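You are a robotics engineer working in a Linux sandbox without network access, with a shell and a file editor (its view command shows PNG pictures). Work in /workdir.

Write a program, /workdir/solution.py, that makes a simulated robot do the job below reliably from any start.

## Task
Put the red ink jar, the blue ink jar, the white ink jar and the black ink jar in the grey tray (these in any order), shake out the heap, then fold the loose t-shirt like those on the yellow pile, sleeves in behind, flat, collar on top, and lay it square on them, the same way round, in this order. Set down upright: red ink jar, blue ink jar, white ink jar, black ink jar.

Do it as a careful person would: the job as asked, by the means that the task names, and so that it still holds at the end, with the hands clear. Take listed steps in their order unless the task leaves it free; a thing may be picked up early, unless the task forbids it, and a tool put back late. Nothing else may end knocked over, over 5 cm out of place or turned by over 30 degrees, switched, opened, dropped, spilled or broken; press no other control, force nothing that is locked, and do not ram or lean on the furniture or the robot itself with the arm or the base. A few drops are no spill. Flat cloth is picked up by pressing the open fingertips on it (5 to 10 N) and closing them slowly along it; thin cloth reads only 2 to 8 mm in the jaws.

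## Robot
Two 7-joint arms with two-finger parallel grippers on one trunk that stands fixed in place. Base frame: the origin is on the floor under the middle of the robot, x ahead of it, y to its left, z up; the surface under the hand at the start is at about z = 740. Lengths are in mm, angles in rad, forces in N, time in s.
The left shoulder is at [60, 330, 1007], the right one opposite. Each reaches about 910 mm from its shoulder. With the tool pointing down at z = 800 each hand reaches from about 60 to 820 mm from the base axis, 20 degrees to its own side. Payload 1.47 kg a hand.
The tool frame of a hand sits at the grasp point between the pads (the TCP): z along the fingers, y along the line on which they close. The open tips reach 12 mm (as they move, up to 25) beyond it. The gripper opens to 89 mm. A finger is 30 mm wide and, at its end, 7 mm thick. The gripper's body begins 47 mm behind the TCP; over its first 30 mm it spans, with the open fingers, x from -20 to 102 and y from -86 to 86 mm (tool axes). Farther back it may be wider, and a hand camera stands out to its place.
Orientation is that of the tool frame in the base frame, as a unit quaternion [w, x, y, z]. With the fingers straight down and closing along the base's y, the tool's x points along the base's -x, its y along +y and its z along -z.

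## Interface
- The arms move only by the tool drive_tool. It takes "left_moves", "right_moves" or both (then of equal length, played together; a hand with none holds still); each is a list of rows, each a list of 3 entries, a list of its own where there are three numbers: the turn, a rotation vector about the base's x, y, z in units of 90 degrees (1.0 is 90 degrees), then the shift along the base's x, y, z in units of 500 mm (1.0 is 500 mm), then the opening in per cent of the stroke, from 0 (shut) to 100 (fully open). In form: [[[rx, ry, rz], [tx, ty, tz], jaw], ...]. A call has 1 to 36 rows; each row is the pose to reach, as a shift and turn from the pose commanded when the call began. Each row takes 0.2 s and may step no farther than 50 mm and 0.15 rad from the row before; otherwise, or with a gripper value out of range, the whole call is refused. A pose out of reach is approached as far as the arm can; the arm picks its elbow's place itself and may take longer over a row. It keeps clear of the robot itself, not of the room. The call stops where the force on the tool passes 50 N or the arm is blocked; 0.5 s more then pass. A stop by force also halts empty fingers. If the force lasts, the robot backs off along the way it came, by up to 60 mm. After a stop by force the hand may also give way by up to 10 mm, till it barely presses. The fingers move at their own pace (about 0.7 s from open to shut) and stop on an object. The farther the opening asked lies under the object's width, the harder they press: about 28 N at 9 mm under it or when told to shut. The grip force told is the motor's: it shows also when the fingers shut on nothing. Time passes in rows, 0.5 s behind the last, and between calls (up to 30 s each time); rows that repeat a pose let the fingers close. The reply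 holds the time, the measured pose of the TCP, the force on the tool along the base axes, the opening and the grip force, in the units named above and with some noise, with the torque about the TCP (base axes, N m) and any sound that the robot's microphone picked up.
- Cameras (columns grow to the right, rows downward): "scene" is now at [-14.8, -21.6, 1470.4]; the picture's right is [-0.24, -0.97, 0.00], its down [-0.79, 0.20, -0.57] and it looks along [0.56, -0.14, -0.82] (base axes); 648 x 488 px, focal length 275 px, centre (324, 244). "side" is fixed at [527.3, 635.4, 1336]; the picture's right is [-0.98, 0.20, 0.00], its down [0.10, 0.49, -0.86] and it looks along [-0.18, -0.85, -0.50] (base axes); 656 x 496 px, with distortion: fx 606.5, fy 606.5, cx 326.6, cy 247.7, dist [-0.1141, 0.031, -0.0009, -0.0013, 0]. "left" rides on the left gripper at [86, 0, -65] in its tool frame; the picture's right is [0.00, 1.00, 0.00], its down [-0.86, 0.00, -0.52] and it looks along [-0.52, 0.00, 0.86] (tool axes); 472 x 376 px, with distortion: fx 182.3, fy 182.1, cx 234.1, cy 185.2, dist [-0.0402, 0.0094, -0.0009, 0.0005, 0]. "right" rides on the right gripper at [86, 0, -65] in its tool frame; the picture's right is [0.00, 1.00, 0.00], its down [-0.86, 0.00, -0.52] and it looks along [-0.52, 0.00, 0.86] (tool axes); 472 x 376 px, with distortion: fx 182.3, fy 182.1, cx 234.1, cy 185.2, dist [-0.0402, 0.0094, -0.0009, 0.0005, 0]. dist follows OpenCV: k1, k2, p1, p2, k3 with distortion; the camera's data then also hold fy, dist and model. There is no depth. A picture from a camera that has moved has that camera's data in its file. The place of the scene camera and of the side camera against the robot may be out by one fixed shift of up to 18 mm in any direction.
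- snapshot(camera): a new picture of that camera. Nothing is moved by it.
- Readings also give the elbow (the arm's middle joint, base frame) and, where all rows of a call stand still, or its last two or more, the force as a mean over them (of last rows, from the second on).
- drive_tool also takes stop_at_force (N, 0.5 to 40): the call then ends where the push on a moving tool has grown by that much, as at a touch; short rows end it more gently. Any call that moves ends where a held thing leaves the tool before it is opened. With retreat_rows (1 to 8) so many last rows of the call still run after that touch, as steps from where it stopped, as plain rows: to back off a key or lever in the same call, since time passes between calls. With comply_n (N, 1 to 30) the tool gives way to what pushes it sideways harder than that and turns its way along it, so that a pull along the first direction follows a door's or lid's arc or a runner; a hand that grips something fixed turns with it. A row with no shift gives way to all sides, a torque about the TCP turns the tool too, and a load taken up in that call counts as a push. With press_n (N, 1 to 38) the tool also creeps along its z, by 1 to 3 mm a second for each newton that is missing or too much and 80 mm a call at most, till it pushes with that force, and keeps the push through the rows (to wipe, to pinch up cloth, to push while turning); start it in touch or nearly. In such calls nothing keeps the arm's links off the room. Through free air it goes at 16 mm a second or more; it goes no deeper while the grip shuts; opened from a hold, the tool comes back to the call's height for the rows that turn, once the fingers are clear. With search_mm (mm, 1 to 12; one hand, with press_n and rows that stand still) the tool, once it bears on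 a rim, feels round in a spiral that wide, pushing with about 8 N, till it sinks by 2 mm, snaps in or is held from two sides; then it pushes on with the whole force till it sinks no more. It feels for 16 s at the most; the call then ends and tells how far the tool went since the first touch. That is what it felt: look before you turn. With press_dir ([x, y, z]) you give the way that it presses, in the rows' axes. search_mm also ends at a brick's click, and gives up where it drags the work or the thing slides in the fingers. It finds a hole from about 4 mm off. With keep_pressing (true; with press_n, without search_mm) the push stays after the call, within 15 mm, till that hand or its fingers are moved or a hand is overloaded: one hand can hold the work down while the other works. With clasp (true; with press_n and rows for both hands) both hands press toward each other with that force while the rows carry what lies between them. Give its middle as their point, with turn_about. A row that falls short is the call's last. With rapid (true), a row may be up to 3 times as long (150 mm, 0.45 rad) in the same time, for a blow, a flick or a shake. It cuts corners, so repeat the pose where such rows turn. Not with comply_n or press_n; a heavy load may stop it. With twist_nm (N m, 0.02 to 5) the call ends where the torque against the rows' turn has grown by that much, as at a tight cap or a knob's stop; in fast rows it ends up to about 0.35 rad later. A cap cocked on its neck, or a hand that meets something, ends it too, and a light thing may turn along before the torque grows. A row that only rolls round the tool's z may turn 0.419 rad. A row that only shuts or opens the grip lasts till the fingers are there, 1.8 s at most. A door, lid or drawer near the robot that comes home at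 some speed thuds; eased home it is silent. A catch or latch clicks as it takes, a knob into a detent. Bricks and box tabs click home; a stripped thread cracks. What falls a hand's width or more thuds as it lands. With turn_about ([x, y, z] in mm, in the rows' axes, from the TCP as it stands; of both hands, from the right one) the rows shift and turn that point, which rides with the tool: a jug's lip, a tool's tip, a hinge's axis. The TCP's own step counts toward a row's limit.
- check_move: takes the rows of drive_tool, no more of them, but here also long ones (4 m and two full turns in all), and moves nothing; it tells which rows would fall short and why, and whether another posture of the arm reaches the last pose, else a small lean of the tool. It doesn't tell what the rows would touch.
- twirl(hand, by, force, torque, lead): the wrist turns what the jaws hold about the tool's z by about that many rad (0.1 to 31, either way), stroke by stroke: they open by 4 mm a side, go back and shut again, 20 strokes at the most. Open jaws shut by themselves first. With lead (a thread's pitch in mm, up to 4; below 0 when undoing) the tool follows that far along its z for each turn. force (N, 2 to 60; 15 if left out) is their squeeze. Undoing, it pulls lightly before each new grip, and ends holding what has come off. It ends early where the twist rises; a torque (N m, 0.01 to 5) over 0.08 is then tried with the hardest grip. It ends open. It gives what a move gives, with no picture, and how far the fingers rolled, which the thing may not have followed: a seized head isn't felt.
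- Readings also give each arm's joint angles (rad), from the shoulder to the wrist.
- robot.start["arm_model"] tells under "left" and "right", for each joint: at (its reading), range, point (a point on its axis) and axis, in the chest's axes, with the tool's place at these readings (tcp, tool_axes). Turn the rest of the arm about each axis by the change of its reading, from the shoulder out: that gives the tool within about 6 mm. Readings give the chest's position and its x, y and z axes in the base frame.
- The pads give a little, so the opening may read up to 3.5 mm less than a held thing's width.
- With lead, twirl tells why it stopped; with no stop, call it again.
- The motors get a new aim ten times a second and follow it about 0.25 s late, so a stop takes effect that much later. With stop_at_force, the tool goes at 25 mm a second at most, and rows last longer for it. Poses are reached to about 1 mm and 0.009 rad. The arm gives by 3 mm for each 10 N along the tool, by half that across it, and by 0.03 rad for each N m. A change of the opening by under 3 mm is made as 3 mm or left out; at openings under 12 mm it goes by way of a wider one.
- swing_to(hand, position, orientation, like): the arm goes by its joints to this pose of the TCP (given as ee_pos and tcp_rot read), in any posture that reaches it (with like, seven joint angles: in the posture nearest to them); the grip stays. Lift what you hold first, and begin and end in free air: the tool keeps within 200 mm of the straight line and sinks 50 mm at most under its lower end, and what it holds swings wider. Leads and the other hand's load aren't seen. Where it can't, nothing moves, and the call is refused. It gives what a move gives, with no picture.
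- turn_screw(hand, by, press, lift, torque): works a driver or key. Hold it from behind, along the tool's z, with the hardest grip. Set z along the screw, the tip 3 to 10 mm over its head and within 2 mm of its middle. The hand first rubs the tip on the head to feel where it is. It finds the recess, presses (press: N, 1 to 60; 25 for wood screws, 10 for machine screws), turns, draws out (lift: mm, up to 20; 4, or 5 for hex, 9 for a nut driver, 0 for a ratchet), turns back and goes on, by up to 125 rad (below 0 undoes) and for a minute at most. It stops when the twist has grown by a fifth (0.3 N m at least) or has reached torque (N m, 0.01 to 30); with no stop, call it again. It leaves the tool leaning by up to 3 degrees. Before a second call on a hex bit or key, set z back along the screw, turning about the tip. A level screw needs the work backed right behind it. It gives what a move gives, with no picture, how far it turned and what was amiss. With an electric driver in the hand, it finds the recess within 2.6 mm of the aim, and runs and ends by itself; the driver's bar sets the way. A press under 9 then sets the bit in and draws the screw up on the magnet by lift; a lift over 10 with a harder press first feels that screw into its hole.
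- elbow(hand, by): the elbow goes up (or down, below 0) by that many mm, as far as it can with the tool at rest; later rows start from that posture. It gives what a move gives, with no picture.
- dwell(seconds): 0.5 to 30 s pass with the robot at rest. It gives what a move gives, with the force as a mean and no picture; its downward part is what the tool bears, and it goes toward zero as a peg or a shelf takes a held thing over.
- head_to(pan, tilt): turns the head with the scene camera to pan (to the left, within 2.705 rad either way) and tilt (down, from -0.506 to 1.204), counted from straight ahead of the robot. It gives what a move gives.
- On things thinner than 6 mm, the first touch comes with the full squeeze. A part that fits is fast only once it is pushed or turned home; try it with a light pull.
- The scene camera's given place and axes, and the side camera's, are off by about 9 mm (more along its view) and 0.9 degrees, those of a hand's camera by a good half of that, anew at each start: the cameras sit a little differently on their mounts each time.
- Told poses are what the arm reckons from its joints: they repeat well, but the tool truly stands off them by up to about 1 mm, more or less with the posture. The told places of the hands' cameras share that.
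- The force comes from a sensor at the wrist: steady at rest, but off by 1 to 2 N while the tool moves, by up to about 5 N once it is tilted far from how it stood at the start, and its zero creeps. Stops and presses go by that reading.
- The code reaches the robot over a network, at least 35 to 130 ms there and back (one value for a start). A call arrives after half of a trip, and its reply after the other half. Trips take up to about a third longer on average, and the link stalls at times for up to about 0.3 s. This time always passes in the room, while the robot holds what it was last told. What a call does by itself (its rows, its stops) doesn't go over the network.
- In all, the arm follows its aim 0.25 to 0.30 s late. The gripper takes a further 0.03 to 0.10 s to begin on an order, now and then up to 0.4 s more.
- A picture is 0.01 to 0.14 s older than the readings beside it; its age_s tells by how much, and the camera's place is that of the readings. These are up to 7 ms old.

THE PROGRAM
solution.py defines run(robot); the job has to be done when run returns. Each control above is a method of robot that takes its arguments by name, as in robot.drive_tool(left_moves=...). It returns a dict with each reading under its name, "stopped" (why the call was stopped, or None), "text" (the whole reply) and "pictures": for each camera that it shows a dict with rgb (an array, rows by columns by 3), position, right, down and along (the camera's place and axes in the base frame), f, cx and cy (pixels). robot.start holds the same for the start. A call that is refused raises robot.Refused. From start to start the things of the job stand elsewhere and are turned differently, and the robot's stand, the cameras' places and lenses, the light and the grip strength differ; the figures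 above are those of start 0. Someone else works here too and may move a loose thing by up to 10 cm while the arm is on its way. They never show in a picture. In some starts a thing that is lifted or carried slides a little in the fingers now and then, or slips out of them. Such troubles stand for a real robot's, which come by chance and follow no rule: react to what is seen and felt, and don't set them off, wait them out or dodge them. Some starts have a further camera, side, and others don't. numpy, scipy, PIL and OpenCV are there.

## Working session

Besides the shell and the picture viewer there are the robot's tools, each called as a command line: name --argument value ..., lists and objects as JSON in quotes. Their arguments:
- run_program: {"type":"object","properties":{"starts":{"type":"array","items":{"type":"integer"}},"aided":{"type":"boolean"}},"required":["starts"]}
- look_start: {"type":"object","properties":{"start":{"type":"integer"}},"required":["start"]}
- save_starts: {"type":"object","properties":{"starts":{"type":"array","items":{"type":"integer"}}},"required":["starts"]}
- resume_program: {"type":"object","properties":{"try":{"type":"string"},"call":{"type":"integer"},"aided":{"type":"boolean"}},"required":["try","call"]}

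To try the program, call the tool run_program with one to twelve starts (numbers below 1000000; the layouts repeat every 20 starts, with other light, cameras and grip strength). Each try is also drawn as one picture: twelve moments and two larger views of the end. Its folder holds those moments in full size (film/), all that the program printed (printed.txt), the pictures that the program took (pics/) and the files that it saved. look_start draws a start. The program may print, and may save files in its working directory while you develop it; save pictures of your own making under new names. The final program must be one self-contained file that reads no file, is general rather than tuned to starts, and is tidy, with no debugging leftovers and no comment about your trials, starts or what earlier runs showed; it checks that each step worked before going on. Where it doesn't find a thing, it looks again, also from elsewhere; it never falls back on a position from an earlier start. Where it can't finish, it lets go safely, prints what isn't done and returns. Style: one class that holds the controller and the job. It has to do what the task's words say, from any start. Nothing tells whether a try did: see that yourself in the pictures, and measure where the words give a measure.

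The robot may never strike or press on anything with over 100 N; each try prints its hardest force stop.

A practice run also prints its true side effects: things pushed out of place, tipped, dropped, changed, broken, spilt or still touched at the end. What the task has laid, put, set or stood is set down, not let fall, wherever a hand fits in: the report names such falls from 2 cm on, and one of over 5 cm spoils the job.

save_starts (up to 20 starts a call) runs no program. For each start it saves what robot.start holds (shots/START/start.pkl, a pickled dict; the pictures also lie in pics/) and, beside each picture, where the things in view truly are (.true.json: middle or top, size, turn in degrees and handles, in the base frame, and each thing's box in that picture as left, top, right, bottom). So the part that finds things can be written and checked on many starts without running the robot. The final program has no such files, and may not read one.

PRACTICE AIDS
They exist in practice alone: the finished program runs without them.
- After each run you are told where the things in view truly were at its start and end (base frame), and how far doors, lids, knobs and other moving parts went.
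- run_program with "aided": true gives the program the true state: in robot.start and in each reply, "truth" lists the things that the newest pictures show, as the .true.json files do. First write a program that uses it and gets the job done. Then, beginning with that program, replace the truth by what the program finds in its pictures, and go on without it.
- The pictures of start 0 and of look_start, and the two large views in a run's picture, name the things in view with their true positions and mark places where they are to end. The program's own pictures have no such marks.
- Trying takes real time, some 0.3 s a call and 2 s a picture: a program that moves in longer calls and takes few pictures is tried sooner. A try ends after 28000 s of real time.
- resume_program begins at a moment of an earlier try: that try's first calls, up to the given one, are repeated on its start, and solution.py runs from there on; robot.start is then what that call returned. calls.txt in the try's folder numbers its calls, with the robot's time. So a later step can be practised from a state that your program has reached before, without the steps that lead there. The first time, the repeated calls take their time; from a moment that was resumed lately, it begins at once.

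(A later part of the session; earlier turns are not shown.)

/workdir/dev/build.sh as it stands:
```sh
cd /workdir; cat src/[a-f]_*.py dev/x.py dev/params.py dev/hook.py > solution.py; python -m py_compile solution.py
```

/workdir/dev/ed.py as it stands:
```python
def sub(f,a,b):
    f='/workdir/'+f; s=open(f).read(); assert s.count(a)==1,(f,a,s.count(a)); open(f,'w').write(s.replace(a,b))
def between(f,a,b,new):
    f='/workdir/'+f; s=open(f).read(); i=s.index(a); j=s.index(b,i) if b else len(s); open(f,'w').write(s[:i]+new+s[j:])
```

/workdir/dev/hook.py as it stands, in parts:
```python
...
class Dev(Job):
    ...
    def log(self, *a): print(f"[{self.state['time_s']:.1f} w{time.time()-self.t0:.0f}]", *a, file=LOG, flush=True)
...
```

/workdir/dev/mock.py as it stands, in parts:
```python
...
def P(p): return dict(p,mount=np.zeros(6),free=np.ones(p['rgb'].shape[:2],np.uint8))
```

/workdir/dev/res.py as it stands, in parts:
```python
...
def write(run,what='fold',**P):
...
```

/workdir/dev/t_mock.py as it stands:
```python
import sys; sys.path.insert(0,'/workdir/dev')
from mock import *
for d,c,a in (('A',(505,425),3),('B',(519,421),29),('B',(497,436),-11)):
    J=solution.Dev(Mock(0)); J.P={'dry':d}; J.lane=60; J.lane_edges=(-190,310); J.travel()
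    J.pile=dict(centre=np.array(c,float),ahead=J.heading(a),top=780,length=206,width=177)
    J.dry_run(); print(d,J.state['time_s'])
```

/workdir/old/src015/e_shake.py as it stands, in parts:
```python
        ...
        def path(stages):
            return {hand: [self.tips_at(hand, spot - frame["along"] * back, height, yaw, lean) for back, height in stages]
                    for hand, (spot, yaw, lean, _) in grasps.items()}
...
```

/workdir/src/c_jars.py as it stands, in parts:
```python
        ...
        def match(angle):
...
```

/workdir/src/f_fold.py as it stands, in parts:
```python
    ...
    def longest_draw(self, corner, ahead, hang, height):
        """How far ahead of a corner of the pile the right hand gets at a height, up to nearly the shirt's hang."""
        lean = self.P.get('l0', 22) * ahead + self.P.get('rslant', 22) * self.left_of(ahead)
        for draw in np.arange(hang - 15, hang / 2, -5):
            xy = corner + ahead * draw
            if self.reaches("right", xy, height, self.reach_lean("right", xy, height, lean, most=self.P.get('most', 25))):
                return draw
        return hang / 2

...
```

View /tmp/b.png

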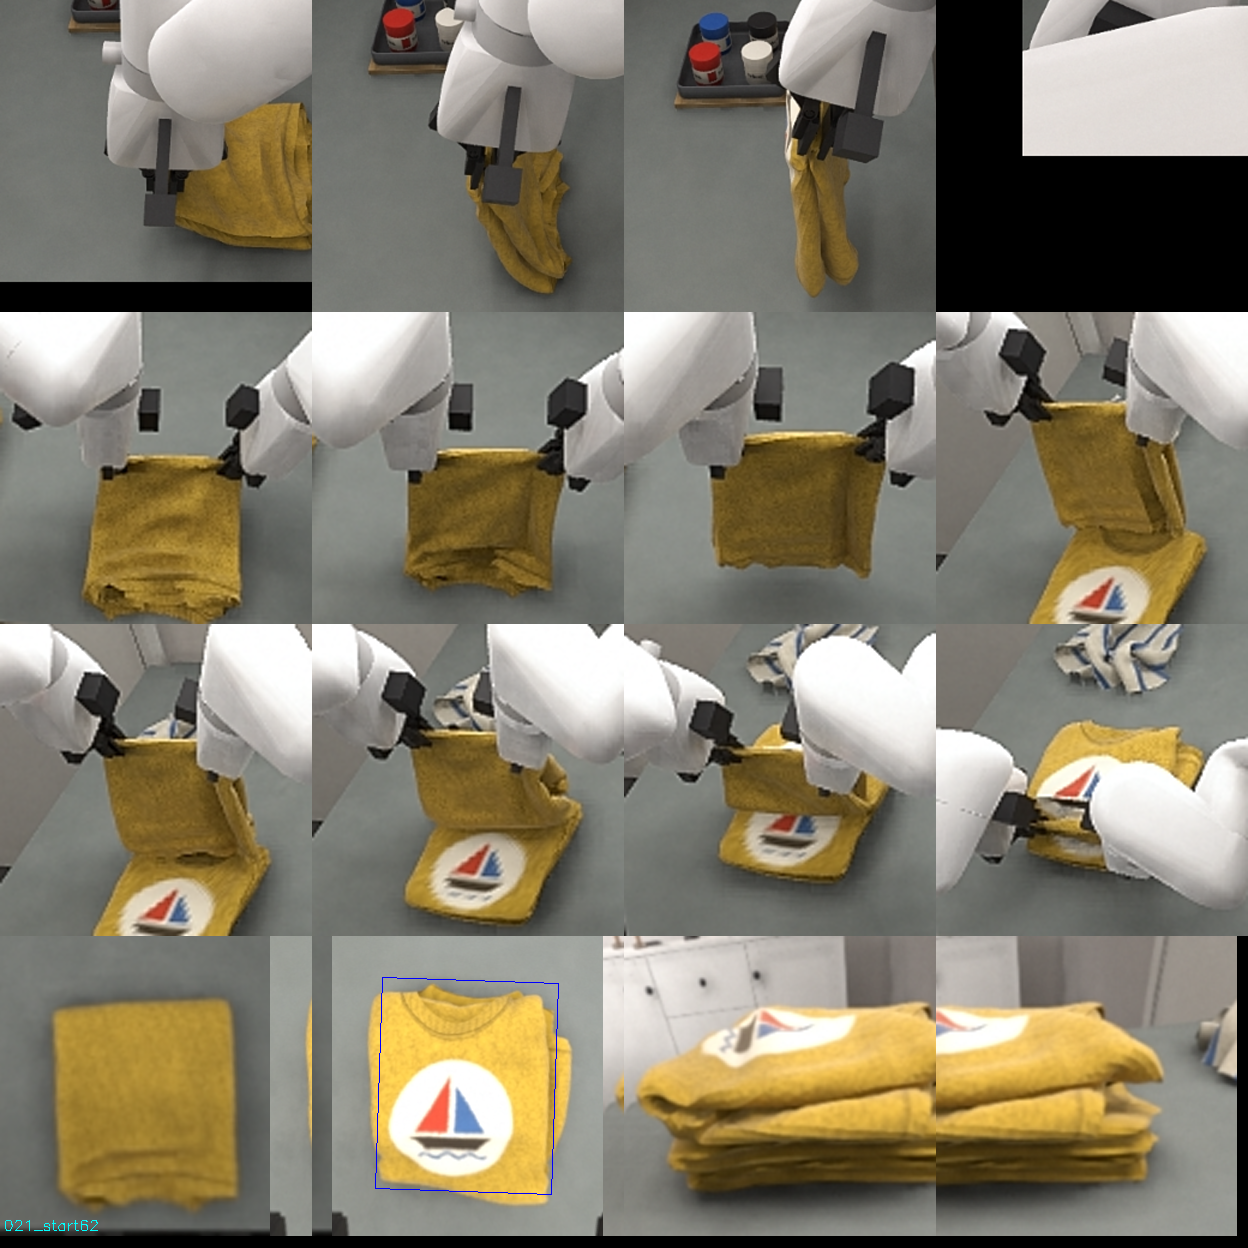

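```bash
cd /workdir; python - <<'EOF'
import sys; sys.path.insert(0,'dev')
from ed import *
sub('src/f_fold.py',"np.arange(hang - 15, hang / 2, -5)","np.arange(hang - self.P.get('short', 15), hang / 2, -5)")
open('dev/params.py','w').write('''
A = dict(v='A', H=1, longer=17)
B = dict(v='B', H=1, longer=17, rslant=0, l0=15, l1=20, most=50, ph=4)
C = dict(v='C', H=1, longer=17, l0=38, l1=30, short=0, most=14)
D = dict(v='D', H=0, longer=20, short=5)
PARAMS = {0: dict(A, again=C), 1: dict(B, again=D), 2: dict(C, again=A), 5: dict(D, again=B),
          8: dict(A, again=B), 10: dict(B, again=C), 12: dict(C, again=D), 15: dict(D, again=A),
          4: dict(A, again=D), 6: dict(B, again=A), 9: dict(C, again=B), 11: dict(D, again=C)}
''')
EOF
sh dev/build.sh; timeout 500 python dev/t_mock.py 2>&1 | tail -5 | cut -c1-200
```

```text
A 165.20000000000007
B 131.80000000000004
B 131.80000000000004
```

run_program --starts '[80,81,82,85,88,90,92,95,84,86,89,91]' --aided true

```text
start 80: the program ran to its end; ended at 677 s after 385 calls; force stops 0; side effects: none; picture: runs/022_start80/film.png
truly, at the start (base frame, mm): red ink jar middle [425.0, -236.0, 774.0], turned -179.0 degrees; jar tray top [556.0, -274.0, 753.0], turned -89.0 degrees; blue ink jar middle [426.0, -316.0, 774.0], turned -139.0 degrees; white ink jar middle [353.0, -237.0, 774.0], turned -99.0 degrees; black ink jar middle [354.0, -317.0, 774.0], turned -59.0 degrees; yellow t-shirt middle [539.0, 93.0, 772.0], its own corners (two of the hem, then the upper outer ends) [[460.0, 89.0, 741.0], [532.0, 97.0, 741.0], [588.0, -5.0, 741.0], [484.0, 170.0, 741.0]], the middle of its top edge [623.0, 71.0, 745.0], 21% lying open; jar board middle [476.0, -275.0, 744.0], turned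 -89.0 degrees; grey tray middle [556.0, -274.0, 761.0], turned -89.0 degrees
truly, at the end (base frame, mm): red ink jar middle [592.0, -236.0, 778.0], turned -179.0 degrees; jar tray top [556.0, -274.0, 753.0], turned -89.0 degrees; blue ink jar middle [591.0, -305.0, 778.0], turned -139.0 degrees; white ink jar middle [519.0, -237.0, 778.0], turned -99.0 degrees; black ink jar middle [522.0, -308.0, 778.0], turned -59.0 degrees; yellow t-shirt middle [507.0, 422.0, 796.0], its own corners (two of the hem, then the upper outer ends) [[545.0, 492.0, 792.0], [576.0, 404.0, 785.0], [553.0, 399.0, 797.0], [556.0, 478.0, 784.0]], the middle of its top edge [629.0, 454.0, 776.0], 28% lying open; folded yellow t-shirt middle [509.0, 425.0, 771.0], turned -74.0 degrees; jar board middle [476.0, -275.0, 744.0], turned -89.0 degrees; grey tray middle [556.0, -274.0, 761.0], turned -89.0 degrees; folded yellow t-shirt middle [518.0, 437.0, 750.0], turned -77.0 degrees

start 81: the program ran to its end; ended at 1022 s after 610 calls; force stops 1, the hardest at 50 N; side effects: none; picture: runs/022_start81/film.png
truly, at the start (base frame, mm): red ink jar middle [438.0, -223.0, 774.0], turned 175.0 degrees; jar tray top [564.0, -274.0, 753.0], turned -95.0 degrees; blue ink jar middle [431.0, -303.0, 774.0], turned -145.0 degrees; white ink jar middle [366.0, -217.0, 774.0], turned -105.0 degrees; black ink jar middle [359.0, -297.0, 774.0], turned -65.0 degrees; yellow t-shirt middle [539.0, 93.0, 772.0], its own corners (two of the hem, then the upper outer ends) [[460.0, 89.0, 741.0], [532.0, 97.0, 741.0], [588.0, -5.0, 741.0], [484.0, 170.0, 741.0]], the middle of its top edge [623.0, 71.0, 745.0], 21% lying open; jar board middle [484.0, -267.0, 744.0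], turned -95.0 degrees; grey tray middle [564.0, -274.0, 761.0], turned -95.0 degrees; folded yellow t-shirt middle [518.0, 420.0, 771.0], turned -59.0 degrees
truly, at the end (base frame, mm): red ink jar middle [602.0, -242.0, 778.0], turned 172.0 degrees; jar tray top [562.0, -268.0, 753.0], turned -98.0 degrees; blue ink jar middle [523.0, -300.0, 778.0], turned -150.0 degrees; white ink jar middle [533.0, -233.0, 778.0], turned -109.0 degrees; black ink jar middle [591.0, -312.0, 778.0], turned -68.0 degrees; yellow t-shirt middle [509.0, 410.0, 798.0], its own corners (two of the hem, then the upper outer ends) [[544.0, 475.0, 786.0], [583.0, 417.0, 786.0], [565.0, 366.0, 790.0], [497.0, 474.0, 804.0]], the middle of its top edge [593.0, 457.0, 783.0], 26% lying open; folded yellow t-shirt middle [516.0, 417.0, 771.0], turned -61.0 degrees; jar board middle [484.0, -262.0, 744.0], turned -96.0 degrees; grey tray middle [562.0, -268.0, 761.0], turned -98.0 degrees; folded yellow t-shirt middle [522.0, 422.0, 750.0], turned -63.0 degrees

start 82: the program ran to its end; ended at 943 s after 547 calls; force stops 0; side effects: none; picture: runs/022_start82/film.png
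truly, at the start (base frame, mm): red ink jar middle [446.0, -232.0, 774.0], turned -178.0 degrees; jar tray top [577.0, -268.0, 753.0], turned -88.0 degrees; blue ink jar middle [448.0, -311.0, 774.0], turned -138.0 degrees; white ink jar middle [374.0, -234.0, 774.0], turned -98.0 degrees; black ink jar middle [376.0, -314.0, 774.0], turned -58.0 degrees; yellow t-shirt middle [539.0, 93.0, 772.0], its own corners (two of the hem, then the upper outer ends) [[460.0, 89.0, 741.0], [532.0, 97.0, 741.0], [588.0, -5.0, 741.0], [484.0, 170.0, 741.0]], the middle of its top edge [623.0, 71.0, 745.0], 21% lying open; jar board middle [497.0, -270.0, 744.0], turned -88.0 degrees; grey tray middle [577.0, -268.0, 761.0], turned -88.0 degrees
truly, at the end (base frame, mm): red ink jar middle [611.0, -231.0, 778.0], turned -178.0 degrees; jar tray top [577.0, -268.0, 753.0], turned -88.0 degrees; blue ink jar middle [613.0, -305.0, 778.0], turned -138.0 degrees; white ink jar middle [539.0, -235.0, 778.0], turned -102.0 degrees; black ink jar middle [547.0, -310.0, 778.0], turned -59.0 degrees; yellow t-shirt middle [500.0, 397.0, 796.0], its own corners (two of the hem, then the upper outer ends) [[574.0, 437.0, 796.0], [562.0, 338.0, 795.0], [521.0, 341.0, 801.0], [534.0, 438.0, 798.0]], the middle of its top edge [614.0, 386.0, 784.0], 27% lying open; folded yellow t-shirt middle [511.0, 403.0, 771.0], turned -93.0 degrees; jar board middle [497.0, -270.0, 744.0], turned -88.0 degrees; folded yellow t-shirt middle [521.0, 403.0, 750.0], turned -96.0 degrees; grey tray middle [577.0, -268.0, 761.0], turned -88.0 degrees

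start 85: the program ran to its end; ended at 670 s after 413 calls; force stops 0; side effects: none; picture: runs/022_start85/film.png
truly, at the start (base frame, mm): red ink jar middle [446.0, -219.0, 774.0], turned 177.0 degrees; jar tray top [573.0, -266.0, 753.0], turned -93.0 degrees; blue ink jar middle [441.0, -299.0, 774.0], turned -143.0 degrees; white ink jar middle [374.0, -215.0, 774.0], turned -103.0 degrees; black ink jar middle [369.0, -294.0, 774.0], turned -63.0 degrees; yellow t-shirt middle [539.0, 93.0, 772.0], its own corners (two of the hem, then the upper outer ends) [[460.0, 89.0, 741.0], [532.0, 97.0, 741.0], [588.0, -5.0, 741.0], [484.0, 170.0, 741.0]], the middle of its top edge [623.0, 71.0, 745.0], 21% lying open; jar board middle [493.0, -262.0, 744.0], turned -93.0 degrees; grey tray middle [573.0, -266.0, 761.0], turned -93.0 degrees
truly, at the end (base frame, mm): red ink jar middle [610.0, -233.0, 778.0], turned 177.0 degrees; jar tray top [573.0, -266.0, 753.0], turned -93.0 degrees; blue ink jar middle [607.0, -300.0, 778.0], turned -144.0 degrees; white ink jar middle [540.0, -231.0, 778.0], turned -103.0 degrees; black ink jar middle [536.0, -296.0, 778.0], turned -65.0 degrees; yellow t-shirt middle [500.0, 424.0, 797.0], its own corners (two of the hem, then the upper outer ends) [[569.0, 473.0, 788.0], [560.0, 371.0, 790.0], [530.0, 382.0, 797.0], [539.0, 461.0, 795.0]], the middle of its top edge [620.0, 396.0, 774.0], 28% lying open; folded yellow t-shirt middle [503.0, 422.0, 771.0], turned -95.0 degrees; jar board middle [493.0, -262.0, 744.0], turned -93.0 degrees; grey tray middle [573.0, -266.0, 761.0], turned -93.0 degrees; folded yellow t-shirt middle [513.0, 421.0, 750.0], turned -97.0 degrees

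start 88: the program ran to its end; ended at 1153 s after 674 calls; force stops 0; side effects: none; picture: runs/022_start88/film.png
truly, at the start (base frame, mm): red ink jar middle [437.0, -246.0, 774.0], turned -174.0 degrees; jar tray top [570.0, -272.0, 753.0], turned -84.0 degrees; blue ink jar middle [445.0, -326.0, 774.0], turned -134.0 degrees; white ink jar middle [365.0, -254.0, 774.0], turned -94.0 degrees; black ink jar middle [374.0, -333.0, 774.0], turned -54.0 degrees; yellow t-shirt middle [539.0, 93.0, 772.0], its own corners (two of the hem, then the upper outer ends) [[460.0, 89.0, 741.0], [532.0, 97.0, 741.0], [588.0, -5.0, 741.0], [484.0, 170.0, 741.0]], the middle of its top edge [623.0, 71.0, 745.0], 21% lying open; jar board middle [491.0, -281.0, 744.0], turned -84.0 degrees; grey tray middle [570.0, -272.0, 761.0], turned -84.0 degrees
truly, at the end (base frame, mm): red ink jar middle [600.0, -230.0, 778.0], turned -174.0 degrees; jar tray top [570.0, -272.0, 753.0], turned -84.0 degrees; blue ink jar middle [609.0, -302.0, 778.0], turned -134.0 degrees; white ink jar middle [531.0, -242.0, 778.0], turned -94.0 degrees; black ink jar middle [539.0, -308.0, 778.0], turned -54.0 degrees; yellow t-shirt middle [512.0, 432.0, 798.0], its own corners (two of the hem, then the upper outer ends) [[572.0, 538.0, 793.0], [582.0, 385.0, 785.0], [571.0, 416.0, 790.0], [542.0, 438.0, 784.0]], the middle of its top edge [628.0, 431.0, 774.0], 27% lying open; folded yellow t-shirt middle [508.0, 433.0, 771.0], turned -88.0 degrees; jar board middle [491.0, -281.0, 744.0], turned -84.0 degrees; grey tray middle [570.0, -272.0, 761.0], turned -84.0 degrees; folded yellow t-shirt middle [518.0, 437.0, 750.0], turned -91.0 degrees

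start 90: the program ran to its end; ended at 627 s after 385 calls; force stops 0; side effects: none; picture: runs/022_start90/film.png
truly, at the start (base frame, mm): red ink jar middle [446.0, -243.0, 774.0], turned -169.0 degrees; jar tray top [581.0, -257.0, 753.0], turned -79.0 degrees; blue ink jar middle [462.0, -321.0, 774.0], turned -129.0 degrees; white ink jar middle [376.0, -257.0, 774.0], turned -89.0 degrees; black ink jar middle [391.0, -335.0, 774.0], turned -49.0 degrees; yellow t-shirt middle [539.0, 93.0, 772.0], its own corners (two of the hem, then the upper outer ends) [[460.0, 89.0, 741.0], [532.0, 97.0, 741.0], [588.0, -5.0, 741.0], [484.0, 170.0, 741.0]], the middle of its top edge [623.0, 71.0, 745.0], 21% lying open; jar board middle [503.0, -272.0, 744.0], turned -79.0 degrees; grey tray middle [581.0, -257.0, 761.0], turned -79.0 degrees
truly, at the end (base frame, mm): red ink jar middle [608.0, -216.0, 778.0], turned -169.0 degrees; jar tray top [582.0, -257.0, 753.0], turned -79.0 degrees; blue ink jar middle [622.0, -284.0, 778.0], turned -130.0 degrees; white ink jar middle [540.0, -229.0, 778.0], turned -89.0 degrees; black ink jar middle [552.0, -300.0, 778.0], turned -49.0 degrees; yellow t-shirt middle [506.0, 410.0, 797.0], its own corners (two of the hem, then the upper outer ends) [[575.0, 464.0, 787.0], [571.0, 386.0, 789.0], [517.0, 383.0, 812.0], [538.0, 462.0, 795.0]], the middle of its top edge [630.0, 400.0, 771.0], 27% lying open; folded yellow t-shirt middle [508.0, 415.0, 771.0], turned -83.0 degrees; jar board middle [503.0, -272.0, 744.0], turned -79.0 degrees; folded yellow t-shirt middle [520.0, 425.0, 750.0], turned -85.0 degrees; grey tray middle [582.0, -257.0, 761.0], turned -79.0 degrees

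start 92: the program ran to its end; ended at 792 s after 462 calls; force stops 1, the hardest at 50 N; side effects: none; picture: runs/022_start92/film.png
truly, at the start (base frame, mm): red ink jar middle [443.0, -224.0, 774.0], turned -174.0 degrees; jar tray top [577.0, -251.0, 753.0], turned -84.0 degrees; blue ink jar middle [452.0, -304.0, 774.0], turned -134.0 degrees; white ink jar middle [372.0, -232.0, 774.0], turned -94.0 degrees; black ink jar middle [380.0, -311.0, 774.0], turned -54.0 degrees; yellow t-shirt middle [539.0, 93.0, 772.0], its own corners (two of the hem, then the upper outer ends) [[460.0, 89.0, 741.0], [532.0, 97.0, 741.0], [588.0, -5.0, 741.0], [484.0, 170.0, 741.0]], the middle of its top edge [623.0, 71.0, 745.0], 21% lying open; jar board middle [497.0, -259.0, 744.0], turned -84.0 degrees; grey tray middle [577.0, -251.0, 761.0], turned -84.0 degrees
truly, at the end (base frame, mm): red ink jar middle [609.0, -212.0, 778.0], turned -174.0 degrees; jar tray top [577.0, -254.0, 753.0], turned -84.0 degrees; blue ink jar middle [616.0, -284.0, 778.0], turned -134.0 degrees; white ink jar middle [540.0, -219.0, 778.0], turned -95.0 degrees; black ink jar middle [546.0, -290.0, 778.0], turned -54.0 degrees; yellow t-shirt middle [500.0, 437.0, 798.0], its own corners (two of the hem, then the upper outer ends) [[577.0, 474.0, 788.0], [579.0, 395.0, 791.0], [531.0, 388.0, 792.0], [423.0, 488.0, 796.0]], the middle of its top edge [606.0, 443.0, 783.0], 25% lying open; folded yellow t-shirt middle [502.0, 437.0, 771.0], turned -88.0 degrees; jar board middle [497.0, -259.0, 744.0], turned -84.0 degrees; grey tray middle [577.0, -254.0, 761.0], turned -84.0 degrees; folded yellow t-shirt middle [512.0, 442.0, 750.0], turned -90.0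 degrees

start 95: the program ran to its end; ended at 1015 s after 583 calls; force stops 0; side effects: none; picture: runs/022_start95/film.png
truly, at the start (base frame, mm): red ink jar middle [438.0, -229.0, 774.0], turned -175.0 degrees; jar tray top [571.0, -257.0, 753.0], turned -85.0 degrees; blue ink jar middle [445.0, -309.0, 774.0], turned -135.0 degrees; white ink jar middle [366.0, -236.0, 774.0], turned -95.0 degrees; black ink jar middle [374.0, -316.0, 774.0], turned -55.0 degrees; yellow t-shirt middle [539.0, 93.0, 772.0], its own corners (two of the hem, then the upper outer ends) [[460.0, 89.0, 741.0], [532.0, 97.0, 741.0], [588.0, -5.0, 741.0], [484.0, 170.0, 741.0]], the middle of its top edge [623.0, 71.0, 745.0], 21% lying open; jar board middle [491.0, -265.0, 744.0], turned -85.0 degrees; grey tray middle [571.0, -257.0, 761.0], turned -85.0 degrees
truly, at the end (base frame, mm): red ink jar middle [603.0, -219.0, 778.0], turned -175.0 degrees; jar tray top [571.0, -257.0, 753.0], turned -85.0 degrees; blue ink jar middle [611.0, -286.0, 778.0], turned -135.0 degrees; white ink jar middle [535.0, -225.0, 778.0], turned -95.0 degrees; black ink jar middle [539.0, -295.0, 778.0], turned -55.0 degrees; yellow t-shirt middle [502.0, 396.0, 798.0], its own corners (two of the hem, then the upper outer ends) [[570.0, 428.0, 798.0], [563.0, 335.0, 791.0], [514.0, 358.0, 814.0], [535.0, 440.0, 799.0]], the middle of its top edge [620.0, 390.0, 784.0], 26% lying open; folded yellow t-shirt middle [504.0, 401.0, 771.0], turned -88.0 degrees; jar board middle [491.0, -265.0, 744.0], turned -85.0 degrees; folded yellow t-shirt middle [515.0, 406.0, 750.0], turned -90.0 degrees; grey tray middle [571.0, -257.0, 761.0], turned -85.0 degrees

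start 84: the program ran to its end; ended at 964 s after 573 calls; force stops 1, the hardest at 50 N; side effects: none; picture: runs/022_start84/film.png
truly, at the start (base frame, mm): red ink jar middle [450.0, -224.0, 774.0], turned -156.0 degrees; jar tray top [585.0, -207.0, 753.0], turned -66.0 degrees; blue ink jar middle [483.0, -297.0, 774.0], turned -116.0 degrees; white ink jar middle [385.0, -254.0, 774.0], turned -76.0 degrees; black ink jar middle [418.0, -327.0, 774.0], turned -36.0 degrees; yellow t-shirt middle [533.0, 75.0, 772.0], its own corners (two of the hem, then the upper outer ends) [[612.0, 80.0, 741.0], [540.0, 71.0, 741.0], [484.0, 173.0, 741.0], [588.0, -2.0, 741.0]], the middle of its top edge [449.0, 97.0, 745.0], 20% lying open; jar board middle [512.0, -240.0, 744.0], turned -66.0 degrees; grey tray middle [585.0, -207.0, 761.0], turned -66.0 degrees
truly, at the end (base frame, mm): red ink jar middle [572.0, -130.0, 778.0], turned -151.0 degrees; jar tray top [558.0, -187.0, 753.0], turned -57.0 degrees; blue ink jar middle [601.0, -178.0, 778.0], turned -109.0 degrees; white ink jar middle [505.0, -168.0, 778.0], turned -68.0 degrees; black ink jar middle [550.0, -228.0, 778.0], turned -30.0 degrees; yellow t-shirt middle [530.0, 75.0, 747.0], its own corners (two of the hem, then the upper outer ends) [[743.0, 191.0, 745.0], [752.0, -36.0, 744.0], [401.0, -9.0, 764.0], [469.0, 224.0, 741.0]], the middle of its top edge [352.0, 76.0, 742.0], 78% lying open; folded yellow t-shirt middle [494.0, 436.0, 771.0], turned -100.0 degrees; jar board middle [491.0, -235.0, 744.0], turned -58.0 degrees; grey tray middle [558.0, -187.0, 761.0], turned -57.0 degrees; folded yellow t-shirt middle [504.0, 433.0, 750.0], turned -103.0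 degrees
Not done: shake out the heap; fold the t-shirt; lay it square on the pile

start 86: the program ran to its end; ended at 814 s after 497 calls; force stops 0; side effects: none; picture: runs/022_start86/film.png
truly, at the start (base frame, mm): red ink jar middle [443.0, -209.0, 774.0], turned 170.0 degrees; jar tray top [564.0, -271.0, 753.0], turned -100.0 degrees; blue ink jar middle [429.0, -288.0, 774.0], turned -150.0 degrees; white ink jar middle [372.0, -196.0, 774.0], turned -110.0 degrees; black ink jar middle [358.0, -275.0, 774.0], turned -70.0 degrees; yellow t-shirt middle [533.0, 75.0, 772.0], its own corners (two of the hem, then the upper outer ends) [[612.0, 79.0, 741.0], [540.0, 71.0, 741.0], [484.0, 173.0, 741.0], [588.0, -2.0, 741.0]], the middle of its top edge [449.0, 97.0, 745.0], 20% lying open; jar board middle [485.0, -257.0, 744.0], turned -100.0 degrees; grey tray middle [564.0, -271.0, 761.0], turned -100.0 degrees; folded yellow t-shirt middle [487.0, 422.0, 771.0], turned -98.0 degrees
truly, at the end (base frame, mm): red ink jar middle [608.0, -243.0, 778.0], turned 170.0 degrees; jar tray top [564.0, -271.0, 753.0], turned -100.0 degrees; blue ink jar middle [595.0, -312.0, 778.0], turned -150.0 degrees; white ink jar middle [538.0, -232.0, 778.0], turned -110.0 degrees; black ink jar middle [526.0, -300.0, 778.0], turned -70.0 degrees; yellow t-shirt middle [491.0, 421.0, 799.0], its own corners (two of the hem, then the upper outer ends) [[564.0, 467.0, 783.0], [535.0, 382.0, 791.0], [541.0, 359.0, 784.0], [544.0, 479.0, 809.0]], the middle of its top edge [591.0, 409.0, 784.0], 26% lying open; folded yellow t-shirt middle [487.0, 422.0, 771.0], turned -98.0 degrees; jar board middle [485.0, -257.0, 744.0], turned -100.0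 degrees; grey tray middle [564.0, -271.0, 761.0], turned -100.0 degrees; folded yellow t-shirt middle [497.0, 419.0, 750.0], turned -100.0 degrees

start 89: the program ran to its end; ended at 695 s after 416 calls; force stops 0; side effects: none; picture: runs/022_start89/film.png
truly, at the start (base frame, mm): red ink jar middle [395.0, -291.0, 774.0], turned -174.0 degrees; jar tray top [528.0, -317.0, 753.0], turned -84.0 degrees; blue ink jar middle [403.0, -371.0, 774.0], turned -134.0 degrees; white ink jar middle [323.0, -298.0, 774.0], turned -94.0 degrees; black ink jar middle [332.0, -378.0, 774.0], turned -54.0 degrees; yellow t-shirt middle [483.0, 25.0, 772.0], its own corners (two of the hem, then the upper outer ends) [[562.0, 29.0, 741.0], [490.0, 21.0, 741.0], [434.0, 123.0, 741.0], [538.0, -52.0, 741.0]], the middle of its top edge [399.0, 47.0, 745.0], 20% lying open; grey tray middle [528.0, -317.0, 761.0], turned -84.0 degrees; jar board middle [449.0, -326.0, 744.0], turned -84.0 degrees
truly, at the end (base frame, mm): red ink jar middle [561.0, -277.0, 778.0], turned -174.0 degrees; jar tray top [528.0, -317.0, 753.0], turned -84.0 degrees; blue ink jar middle [564.0, -346.0, 778.0], turned -134.0 degrees; white ink jar middle [489.0, -286.0, 778.0], turned -94.0 degrees; black ink jar middle [498.0, -353.0, 778.0], turned -54.0 degrees; yellow t-shirt middle [441.0, 387.0, 797.0], its own corners (two of the hem, then the upper outer ends) [[495.0, 425.0, 800.0], [491.0, 333.0, 799.0], [454.0, 342.0, 798.0], [511.0, 418.0, 785.0]], the middle of its top edge [568.0, 364.0, 781.0], 28% lying open; folded yellow t-shirt middle [449.0, 391.0, 771.0], turned -96.0 degrees; folded yellow t-shirt middle [457.0, 386.0, 750.0], turned -96.0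 degrees; grey tray middle [528.0, -317.0, 761.0], turned -84.0 degrees; jar board middle [449.0, -326.0, 744.0], turned -84.0 degrees; striped hand towel middle [773.0, 462.0, 757.0], its own corners [[722.0, 362.0, 743.0], [703.0, 504.0, 741.0], [814.0, 498.0, 791.0], [842.0, 422.0, 741.0]], 36% lying open

start 91: the program ran to its end; ended at 901 s after 563 calls; force stops 0; side effects: none; picture: runs/022_start91/film.png
truly, at the start (base frame, mm): red ink jar middle [442.0, -226.0, 774.0], turned -176.0 degrees; jar tray top [575.0, -258.0, 753.0], turned -86.0 degrees; blue ink jar middle [447.0, -306.0, 774.0], turned -136.0 degrees; white ink jar middle [370.0, -231.0, 774.0], turned -96.0 degrees; black ink jar middle [375.0, -311.0, 774.0], turned -56.0 degrees; yellow t-shirt middle [533.0, 75.0, 772.0], its own corners (two of the hem, then the upper outer ends) [[612.0, 80.0, 741.0], [540.0, 71.0, 741.0], [484.0, 173.0, 741.0], [588.0, -2.0, 741.0]], the middle of its top edge [449.0, 97.0, 745.0], 20% lying open; jar board middle [495.0, -263.0, 744.0], turned -86.0 degrees; grey tray middle [575.0, -258.0, 761.0], turned -86.0 degrees
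truly, at the end (base frame, mm): red ink jar middle [610.0, -221.0, 778.0], turned -177.0 degrees; jar tray top [575.0, -258.0, 753.0], turned -86.0 degrees; blue ink jar middle [612.0, -291.0, 778.0], turned -130.0 degrees; white ink jar middle [538.0, -228.0, 778.0], turned -97.0 degrees; black ink jar middle [544.0, -299.0, 778.0], turned -57.0 degrees; yellow t-shirt middle [487.0, 438.0, 797.0], its own corners (two of the hem, then the upper outer ends) [[564.0, 467.0, 786.0], [534.0, 402.0, 783.0], [525.0, 374.0, 786.0], [525.0, 486.0, 793.0]], the middle of its top edge [610.0, 423.0, 772.0], 28% lying open; folded yellow t-shirt middle [490.0, 439.0, 771.0], turned -93.0 degrees; jar board middle [495.0, -263.0, 744.0], turned -86.0 degrees; grey tray middle [575.0, -258.0, 761.0], turned -86.0 degrees; folded yellow t-shirt middle [501.0, 439.0, 750.0], turned -95.0 degrees
```

```bash
cd /workdir; cat > dev/t22.py <<'EOF'
import sys,re,ast,glob,numpy as np
run=sys.argv[1]
for d in sorted(glob.glob(f'/workdir/runs/{run}_start*')):
    T=open(d+'/log.txt').read(); s=d.split('start')[1]; v=''
    line=''
    for l in T.splitlines():
        m=re.match(r'\[(\S+) w\d+\] +(.*)',l)
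        if not m: continue
        t,x=m.groups()
        def z(b):
            q=re.search(r"(\{'centre': \[[^\]]*\], 'corners.*?\})",x)
            if not q: return '?'
            e=ast.literal_eval(q.group(1)); return f"{e['centre'][2]-b:.0f}/{e['top_z']-b:.0f}"
        if x.startswith('P ') or x.startswith('AGAIN'):
            if line: print(line)
            line=f"{s} {(re.findall(chr(39)+'v'+chr(39)+': .(.)',x) or [''])[0]}:"
        elif x.startswith('ACT'): line+=' '+x[4:6]
        elif x.startswith('flat'): line+=' FLAT' if not x.startswith('flat None') else ' NOFLAT'
        elif x.startswith('side'): line+=' s'+('' if 'True' in x[:14] else '!')+z(740).split('/')[-1]
        elif x.startswith('half'): line+=' half'+z(740)
        elif x.startswith('laid'): line+=' laid'+z(780)
        elif x.startswith('misfit'): line+='('+x[7:].replace(' ',',')+')'
        elif x.startswith('DONE'): line+=' '+x[5:]
        elif 'SHORT' in x[:60] and not re.match('touch|lower_jar|stretch',x): line+=f' [{x.split()[0][:22]}@{float(t):.0f}]'
        elif x.startswith('HARD'): line+=f' HARD{x.split()[1]}@{float(t):.0f}' if int(x.split()[1])>25 else ''
        elif x.startswith('JAR False'): line+=' '+x.replace(' ','_')
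    print(line)
EOF
python dev/t22.py 022
```

```text
80 A: en he FLAT s33 s32 half14/39(5,175,213,0) laid18/43(6,178,226,-9) True
80 C: en he sl he FLAT [swing@558] s31 s37 half14/43(3,169,219,0) laid16/36(3,176,231,-5) True
81 B: [take_jar<put_jars_in_t@101] en he FLAT s31 s33 half13/37(2,179,211,0) laid18/43(4,178,217,-7) True
81 D: en he en en en he FLAT [swing@602] s44 s47 half15/53(5,184,209,6) laid19/55(10,206,198,10) False en en he [pinch<take_edge@766] sl en he sl he FLAT s31 s40 half14/35(3,176,215,2) laid18/43(6,189,204,1) True
82 C: [carry_jar<put_jars_in_@155] JAR_False_32.8_33 en he FLAT s39 s38 half13/36(3,176,209,0) laid16/41(4,179,224,4) True
82 A: en sw he sl sw en he en en en sw en en he sl he FLAT s31 s34 half14/41(4,173,210,0) laid16/37(8,177,226,-4) True
84 A: en sw he FLAT s38 s38 [let_go<fold_hem_over@337] half14/47(5,166,217,0) laid17/39(4,175,226,-4) True
84 D: en en en en en he sl he en en en sw en en en [pinch<take_edge@765] en [pinch<take_edge@775] [let_go<pinch@777] dr en [pinch<take_edge@804] [let_go<pinch@806] en he sl he [pinch<take_edge@888] [travel<look_from@892] sl he NOFLAT
85 D: en he FLAT s33 [swing@304] s36 half14/37(2,173,218,6) laid15/35(6,178,218,1) True
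85 B: en en he sl he FLAT s29 s38 [let_go<fold_hem_over@602] half14/36(3,167,210,0) laid17/39(7,177,227,-4) True
86 B: en sw he FLAT s37 s37 [let_go<fold_hem_over@339] half14/39(3,168,210,0) laid17/42(5,169,218,-4) True
86 A: en en en en en en en en he sl he FLAT s32 s31 [let_go<fold_hem_over@746] half13/37(4,176,210,0) laid19/43(5,179,219,-2) True
88 A: en he FLAT s35 [swing@306] s43 half14/38(4,175,217,0) laid14/39(16,193,223,-3) False en en en sw en en en he FLAT s33 s34 half14/37(5,179,215,0) laid17/40(6,184,218,-10) True
88 B: en en en en sw en he sl [pinch<take_edge@906] [let_go<pinch@909] sl [pinch<take_edge@918] [let_go<pinch@920] dr en en he FLAT s31 s51 [let_go<fold_hem_over@1081] half13/42(4,175,214,0) laid18/40(12,177,219,-7) True
89 C: en sw he FLAT [swing@309] s44 [swing@335] s35 half14/37(5,174,206,0) laid16/37(5,177,227,0) True
89 B: en en he sl he FLAT s30 s33 half14/40(2,175,214,0) laid17/46(7,181,231,-4) True
90 B: en he FLAT s43 s38 half14/42(2,170,209,0) laid17/39(4,176,226,-3) True
90 C: en he sl he FLAT [swing@519] s31 s49 half15/59(3,165,211,0) laid17/42(7,175,226,-18) True
91 D: en en en en en en he FLAT s32 s39 [swing@443] half15/54(4,176,216,-6) laid15/37(8,187,213,-4) True
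91 C: en en en en en [pinch<take_edge@618] [let_go<pinch@619] en [pinch<take_edge@628] [let_go<pinch@629] dr en en en en he FLAT [swing@795] s35 s35 half14/45(3,166,216,0) laid17/39(4,174,232,-4) True
92 C: en he FLAT s43 s39 [let_go<fold_hem_over@331] half14/35(3,179,203,0) laid16/37(6,185,228,5) True
92 D: en en en [pinch<take_edge@478] en en en he sl [swing@605] sw he FLAT s34 s31 half16/54(4,178,193,-6) laid18/48(10,184,203,-2) True
95 D: en he FLAT [swing@285] s47 s45 half14/39(2,172,213,2) laid16/39(6,182,212,1) True
95 A: he en en en en en en en sw en en sw he sl sw en sw en he FLAT s34 s36 half14/45(4,181,210,0) laid18/43(8,184,219,-8) True
```

```bash
cd /workdir; grep -h "SHORT" runs/022_start*/log.txt | grep "let_go<fold_hem" | cut -c1-520; echo; grep -n "" runs/022_start81/log.txt | awk -F'[][]' '{split($2,a," "); if (a[1]>90 && a[1]<108) print}' | cut -c1-330; echo; awk -F'[][]' '{split($2,a," "); if (a[1]>150 && a[1]<166) print}' runs/022_start82/log.txt | cut -c1-380; echo; grep -h HARD runs/022_start{81,84,92}/log.txt | cut -c1-200
```

```text
[336.8 w3212]     let_go<fold_hem_over SHORT | L [355, 142, 788, 292, 25, 0] F[0.6, -0.5, -0.2] o35.3 g0.1 E[29, 244, 1290] J[-0.6, -0.3, 1.3, 2.9, -0.4, -0.1, 3.1] want [334, 141, 857, 292, 25, 0] | R [347, 13, 794, 68, 25, 0] F[0.1, -0.3, -0.3] o34.9 g0.0 E[11, -183, 1261] J[2.2, 0.5, -1.2, 2.5, 0.1, 0.2, 3.0] want [337, 13, 858, 68, 25, 0]  time_s: 336.8 left_ee_pos: [355.1, 141.8, 788.2] left_tcp_rot: [0.18, 0.543, 0.811, 0.12] left_ft_force: [0.6, -0.5, -0.2] left_ft_torque: [0.08, 0.06, 0.04] left_opening: 35
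[601.7 w6251]     let_go<fold_hem_over SHORT | L [354, 139, 790, 293, 25, 0] F[0.7, -0.5, -0.3] o35.2 g0.1 E[26, 246, 1290] J[-0.6, -0.3, 1.3, 2.9, -0.4, -0.0, 3.1] want [334, 138, 858, 293, 25, 0] | R [341, 10, 794, 69, 25, 0] F[0.0, 0.5, 0.4] o34.9 g0.0 E[7, -186, 1262] J[2.2, 0.5, -1.2, 2.6, 0.1, 0.2, 3.0] want [331, 10, 858, 69, 25, 0]  time_s: 601.7 left_ee_pos: [353.7, 139.1, 790.2] left_tcp_rot: [0.178, 0.542, 0.812, 0.121] left_ft_force: [0.7, -0.5, -0.3] left_ft_torque: [0.08, 0.09, 0.03] left_opening: 35.
[338.9 w3157]     let_go<fold_hem_over SHORT | L [351, 136, 790, 294, 25, 1] F[-0.3, -0.2, 0.2] o35.2 g0.0 E[20, 244, 1289] J[-0.6, -0.3, 1.3, 2.9, -0.3, -0.0, 3.0] want [332, 136, 858, 294, 25, 1] | R [344, 8, 794, 70, 25, 1] F[-0.3, 0.6, 0.0] o35.2 g0.1 E[14, -189, 1265] J[2.2, 0.4, -1.2, 2.6, 0.1, 0.2, 3.0] want [334, 8, 858, 70, 25, 1]  time_s: 338.9 left_ee_pos: [351.0, 136.5, 790.3] left_tcp_rot: [0.177, 0.529, 0.821, 0.123] left_ft_force: [-0.3, -0.2, 0.2] left_ft_torque: [0.07, 0.01, 0.03] left_opening: 35.
[745.8 w8313]     let_go<fold_hem_over SHORT | L [349, 136, 789, 294, 25, 1] F[-0.1, 0.0, 0.2] o34.8 g0.1 E[18, 242, 1288] J[-0.6, -0.3, 1.3, 2.9, -0.3, -0.0, 3.0] want [328, 135, 858, 294, 25, 1] | R [349, 6, 794, 70, 25, 1] F[-0.1, 0.7, 0.5] o35.2 g0.1 E[26, -194, 1270] J[2.2, 0.4, -1.2, 2.6, -0.1, 0.2, 3.1] want [339, 6, 858, 70, 25, 1]  time_s: 745.8 left_ee_pos: [348.9, 135.8, 788.9] left_tcp_rot: [0.178, 0.531, 0.819, 0.125] left_ft_force: [-0.1, 0.0, 0.2] left_ft_torque: [0.04, 0.0, 0.0] left_opening: 34.8 l
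[1081.1 w11063]     let_go<fold_hem_over SHORT | L [342, 130, 792, 294, 25, 1] F[-0.2, 0.2, -1.0] o35.3 g0.1 E[11, 248, 1289] J[-0.5, -0.3, 1.3, 2.9, -0.3, 0.0, 3.1] want [329, 129, 858, 294, 25, 1] | R [349, 0, 792, 70, 25, 1] F[-0.4, -0.1, -0.7] o34.9 g0.1 E[27, -195, 1270] J[2.2, 0.4, -1.2, 2.6, -0.1, 0.2, 3.1] want [340, 0, 857, 70, 25, 1]  time_s: 1081.1 left_ee_pos: [342.3, 129.7, 792.0] left_tcp_rot: [0.176, 0.534, 0.817, 0.124] left_ft_force: [-0.2, 0.2, -1.0] left_ft_torque: [-0.05, -0.1, -0.03] left_openi
[331.0 w2475]     let_go<fold_hem_over SHORT | L [354, 140, 786, 294, 25, 1] F[-0.3, -1.6, -0.3] o34.3 g0.1 E[26, 239, 1288] J[-0.7, -0.3, 1.4, 2.9, -0.3, -0.1, 3.1] want [326, 139, 858, 294, 25, 1] | R [341, 12, 794, 70, 25, 1] F[0.3, -1.0, -0.4] o34.8 g0.0 E[10, -188, 1264] J[2.2, 0.4, -1.2, 2.6, 0.1, 0.2, 3.0] want [332, 11, 858, 70, 25, 1]  time_s: 331.0 left_ee_pos: [353.7, 140.2, 786.2] left_tcp_rot: [0.179, 0.534, 0.817, 0.124] left_ft_force: [-0.3, -1.6, -0.3] left_ft_torque: [0.24, -0.03, 0.09] left_openin

47:[93.2 w166]     swing ok r [471, -266, 1015, 180, 14, 0] 0.3 1.6 [-3, -335, 1298] [0.1, -0.4, 0.0, 2.4, -0.0, 0.9, 0.2] 
48:[94.8 w170]   lids err {'red': [-0.0, 2.0], 'blue': [-1.0, 1.0], 'white': [-2.0, 2.0], 'black': [4.0, 3.0]}
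49:[94.8 w171]   tray {'centre': [562.7, -278.7], 'angle': -5} ([564.0, -274.0, 761.0], -95.0)
50:[97.0 w174]     swing ok r [313, -260, 899, 180, 0, 0] 1.1 2.2 [-87, -334, 1266] [0.1, -0.7, 0.2, 2.8, 0.1, 1.0, 0.2] 
51:[98.0 w177]   lids err {'blue': [-2.0, 0.0], 'white': [-2.0, 1.0], 'black': [-2.0, 2.0]}
52:[99.3 w179]     take_jar<put_jars_in_tray ok | R [398, -261, 828, 180, 0, 0] F[-0.1, 0.0, 0.1] o68.0 g0.1 E[61, -319, 1304]  
53:[100.8 w181]     take_jar<put_jars_in_tray SHORT | R [399, -260, 819, 180, 0, 0] F[0.2, -0.2, 0.7] o68.5 g0.0 E[70, -319, 1304] J[0.0, -0.1, 0.2, 2.7, 0.0, 0.6, 0.2] want [398, -261, 796, 180, 0, 0] stopped in row 5 (right hand): the force on the tool changed by as much as was asked; the commanded pose now l 
54:[102.9 w185]     swing ok r [488, -269, 1015, 180, 14, 0] 1.0 1.3 [14, -331, 1301] [0.1, -0.3, 0.1, 2.3, -0.0, 0.9, 0.2] 
55:[104.1 w188]   lids err {'red': [-1.0, 2.0], 'blue': [-1.0, 0.0], 'white': [-3.0, 2.0], 'black': [6.0, 3.0]}
56:[104.1 w188]   tray {'centre': [562.4, -278.2], 'angle': -5} ([564.0, -274.0, 761.0], -95.0)
57:[106.9 w192]     swing ok r [304, -355, 899, 225, 0, 0] 0.6 2.8 [-104, -316, 1255] [-0.1, -0.8, -0.0, 2.9, -0.0, 1.0, -0.9] 
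58:[107.9 w196]   lids err {'black': [-1.0, 1.0]}

[151.3 w278]     take_jar<put_jars_in_tray ok | R [373, -233, 796, 230, 0, 0] F[0.0, 0.0, 0.2] o68.4 g0.2 E[74, -320, 1304]  
[153.1 w281]     take_jar<put_jars_in_tray ok | R [373, -233, 797, 230, 0, 0] F[0.0, -0.1, 0.3] o41.6 g28.4 E[73, -320, 1304]  
[154.6 w284]     carry_jar<put_jars_in_tray SHORT | R [482, -234, 829, 230, 0, 0] F[-0.3, -0.2, 0.2] o0.0 g22.8 E[140, -315, 1293] J[0.1, 0.1, 0.1, 2.4, -0.0, 0.7, -0.6] want [539, -235, 829, 230, 0, 0] stopped in row 5 (right hand): the held thing left the tool; the commanded pose is now the measured one 
[154.6 w284]   JAR False 32.8 33
[155.8 w285]     carry_jar<put_jars_in_tray ok | R [482, -234, 830, 230, 0, 0] F[-0.3, -0.2, 0.1] o58.3 g0.1 E[140, -315, 1293]  
[158.4 w290]     swing ok r [536, -263, 1015, 180, 14, 0] 1.1 1.8 [63, -328, 1305] [0.1, -0.2, 0.0, 2.2, -0.0, 0.9, 0.2] 
[159.8 w294]   lids err {'red': [-2.0, 3.0], 'blue': [-2.0, -1.0], 'white': [-4.0, 2.0]}
[159.8 w294]   tray {'centre': [574.5, -267.9], 'angle': 3} ([577.0, -268.0, 761.0], -88.0)
[162.4 w298]     swing ok r [349, -304, 899, 230, 0, 0] 0.8 2.6 [-50, -340, 1283] [0.1, -0.6, -0.0, 2.8, 0.0, 0.9, -0.8] 
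[163.4 w301]   lids err {'white': [-1.0, 0.0]}
[164.8 w304]     take_jar<put_jars_in_tray ok | R [407, -239, 828, 230, 0, 0] F[-0.3, 0.1, 0.1] o68.4 g0.0 E[75, -322, 1304]  
```

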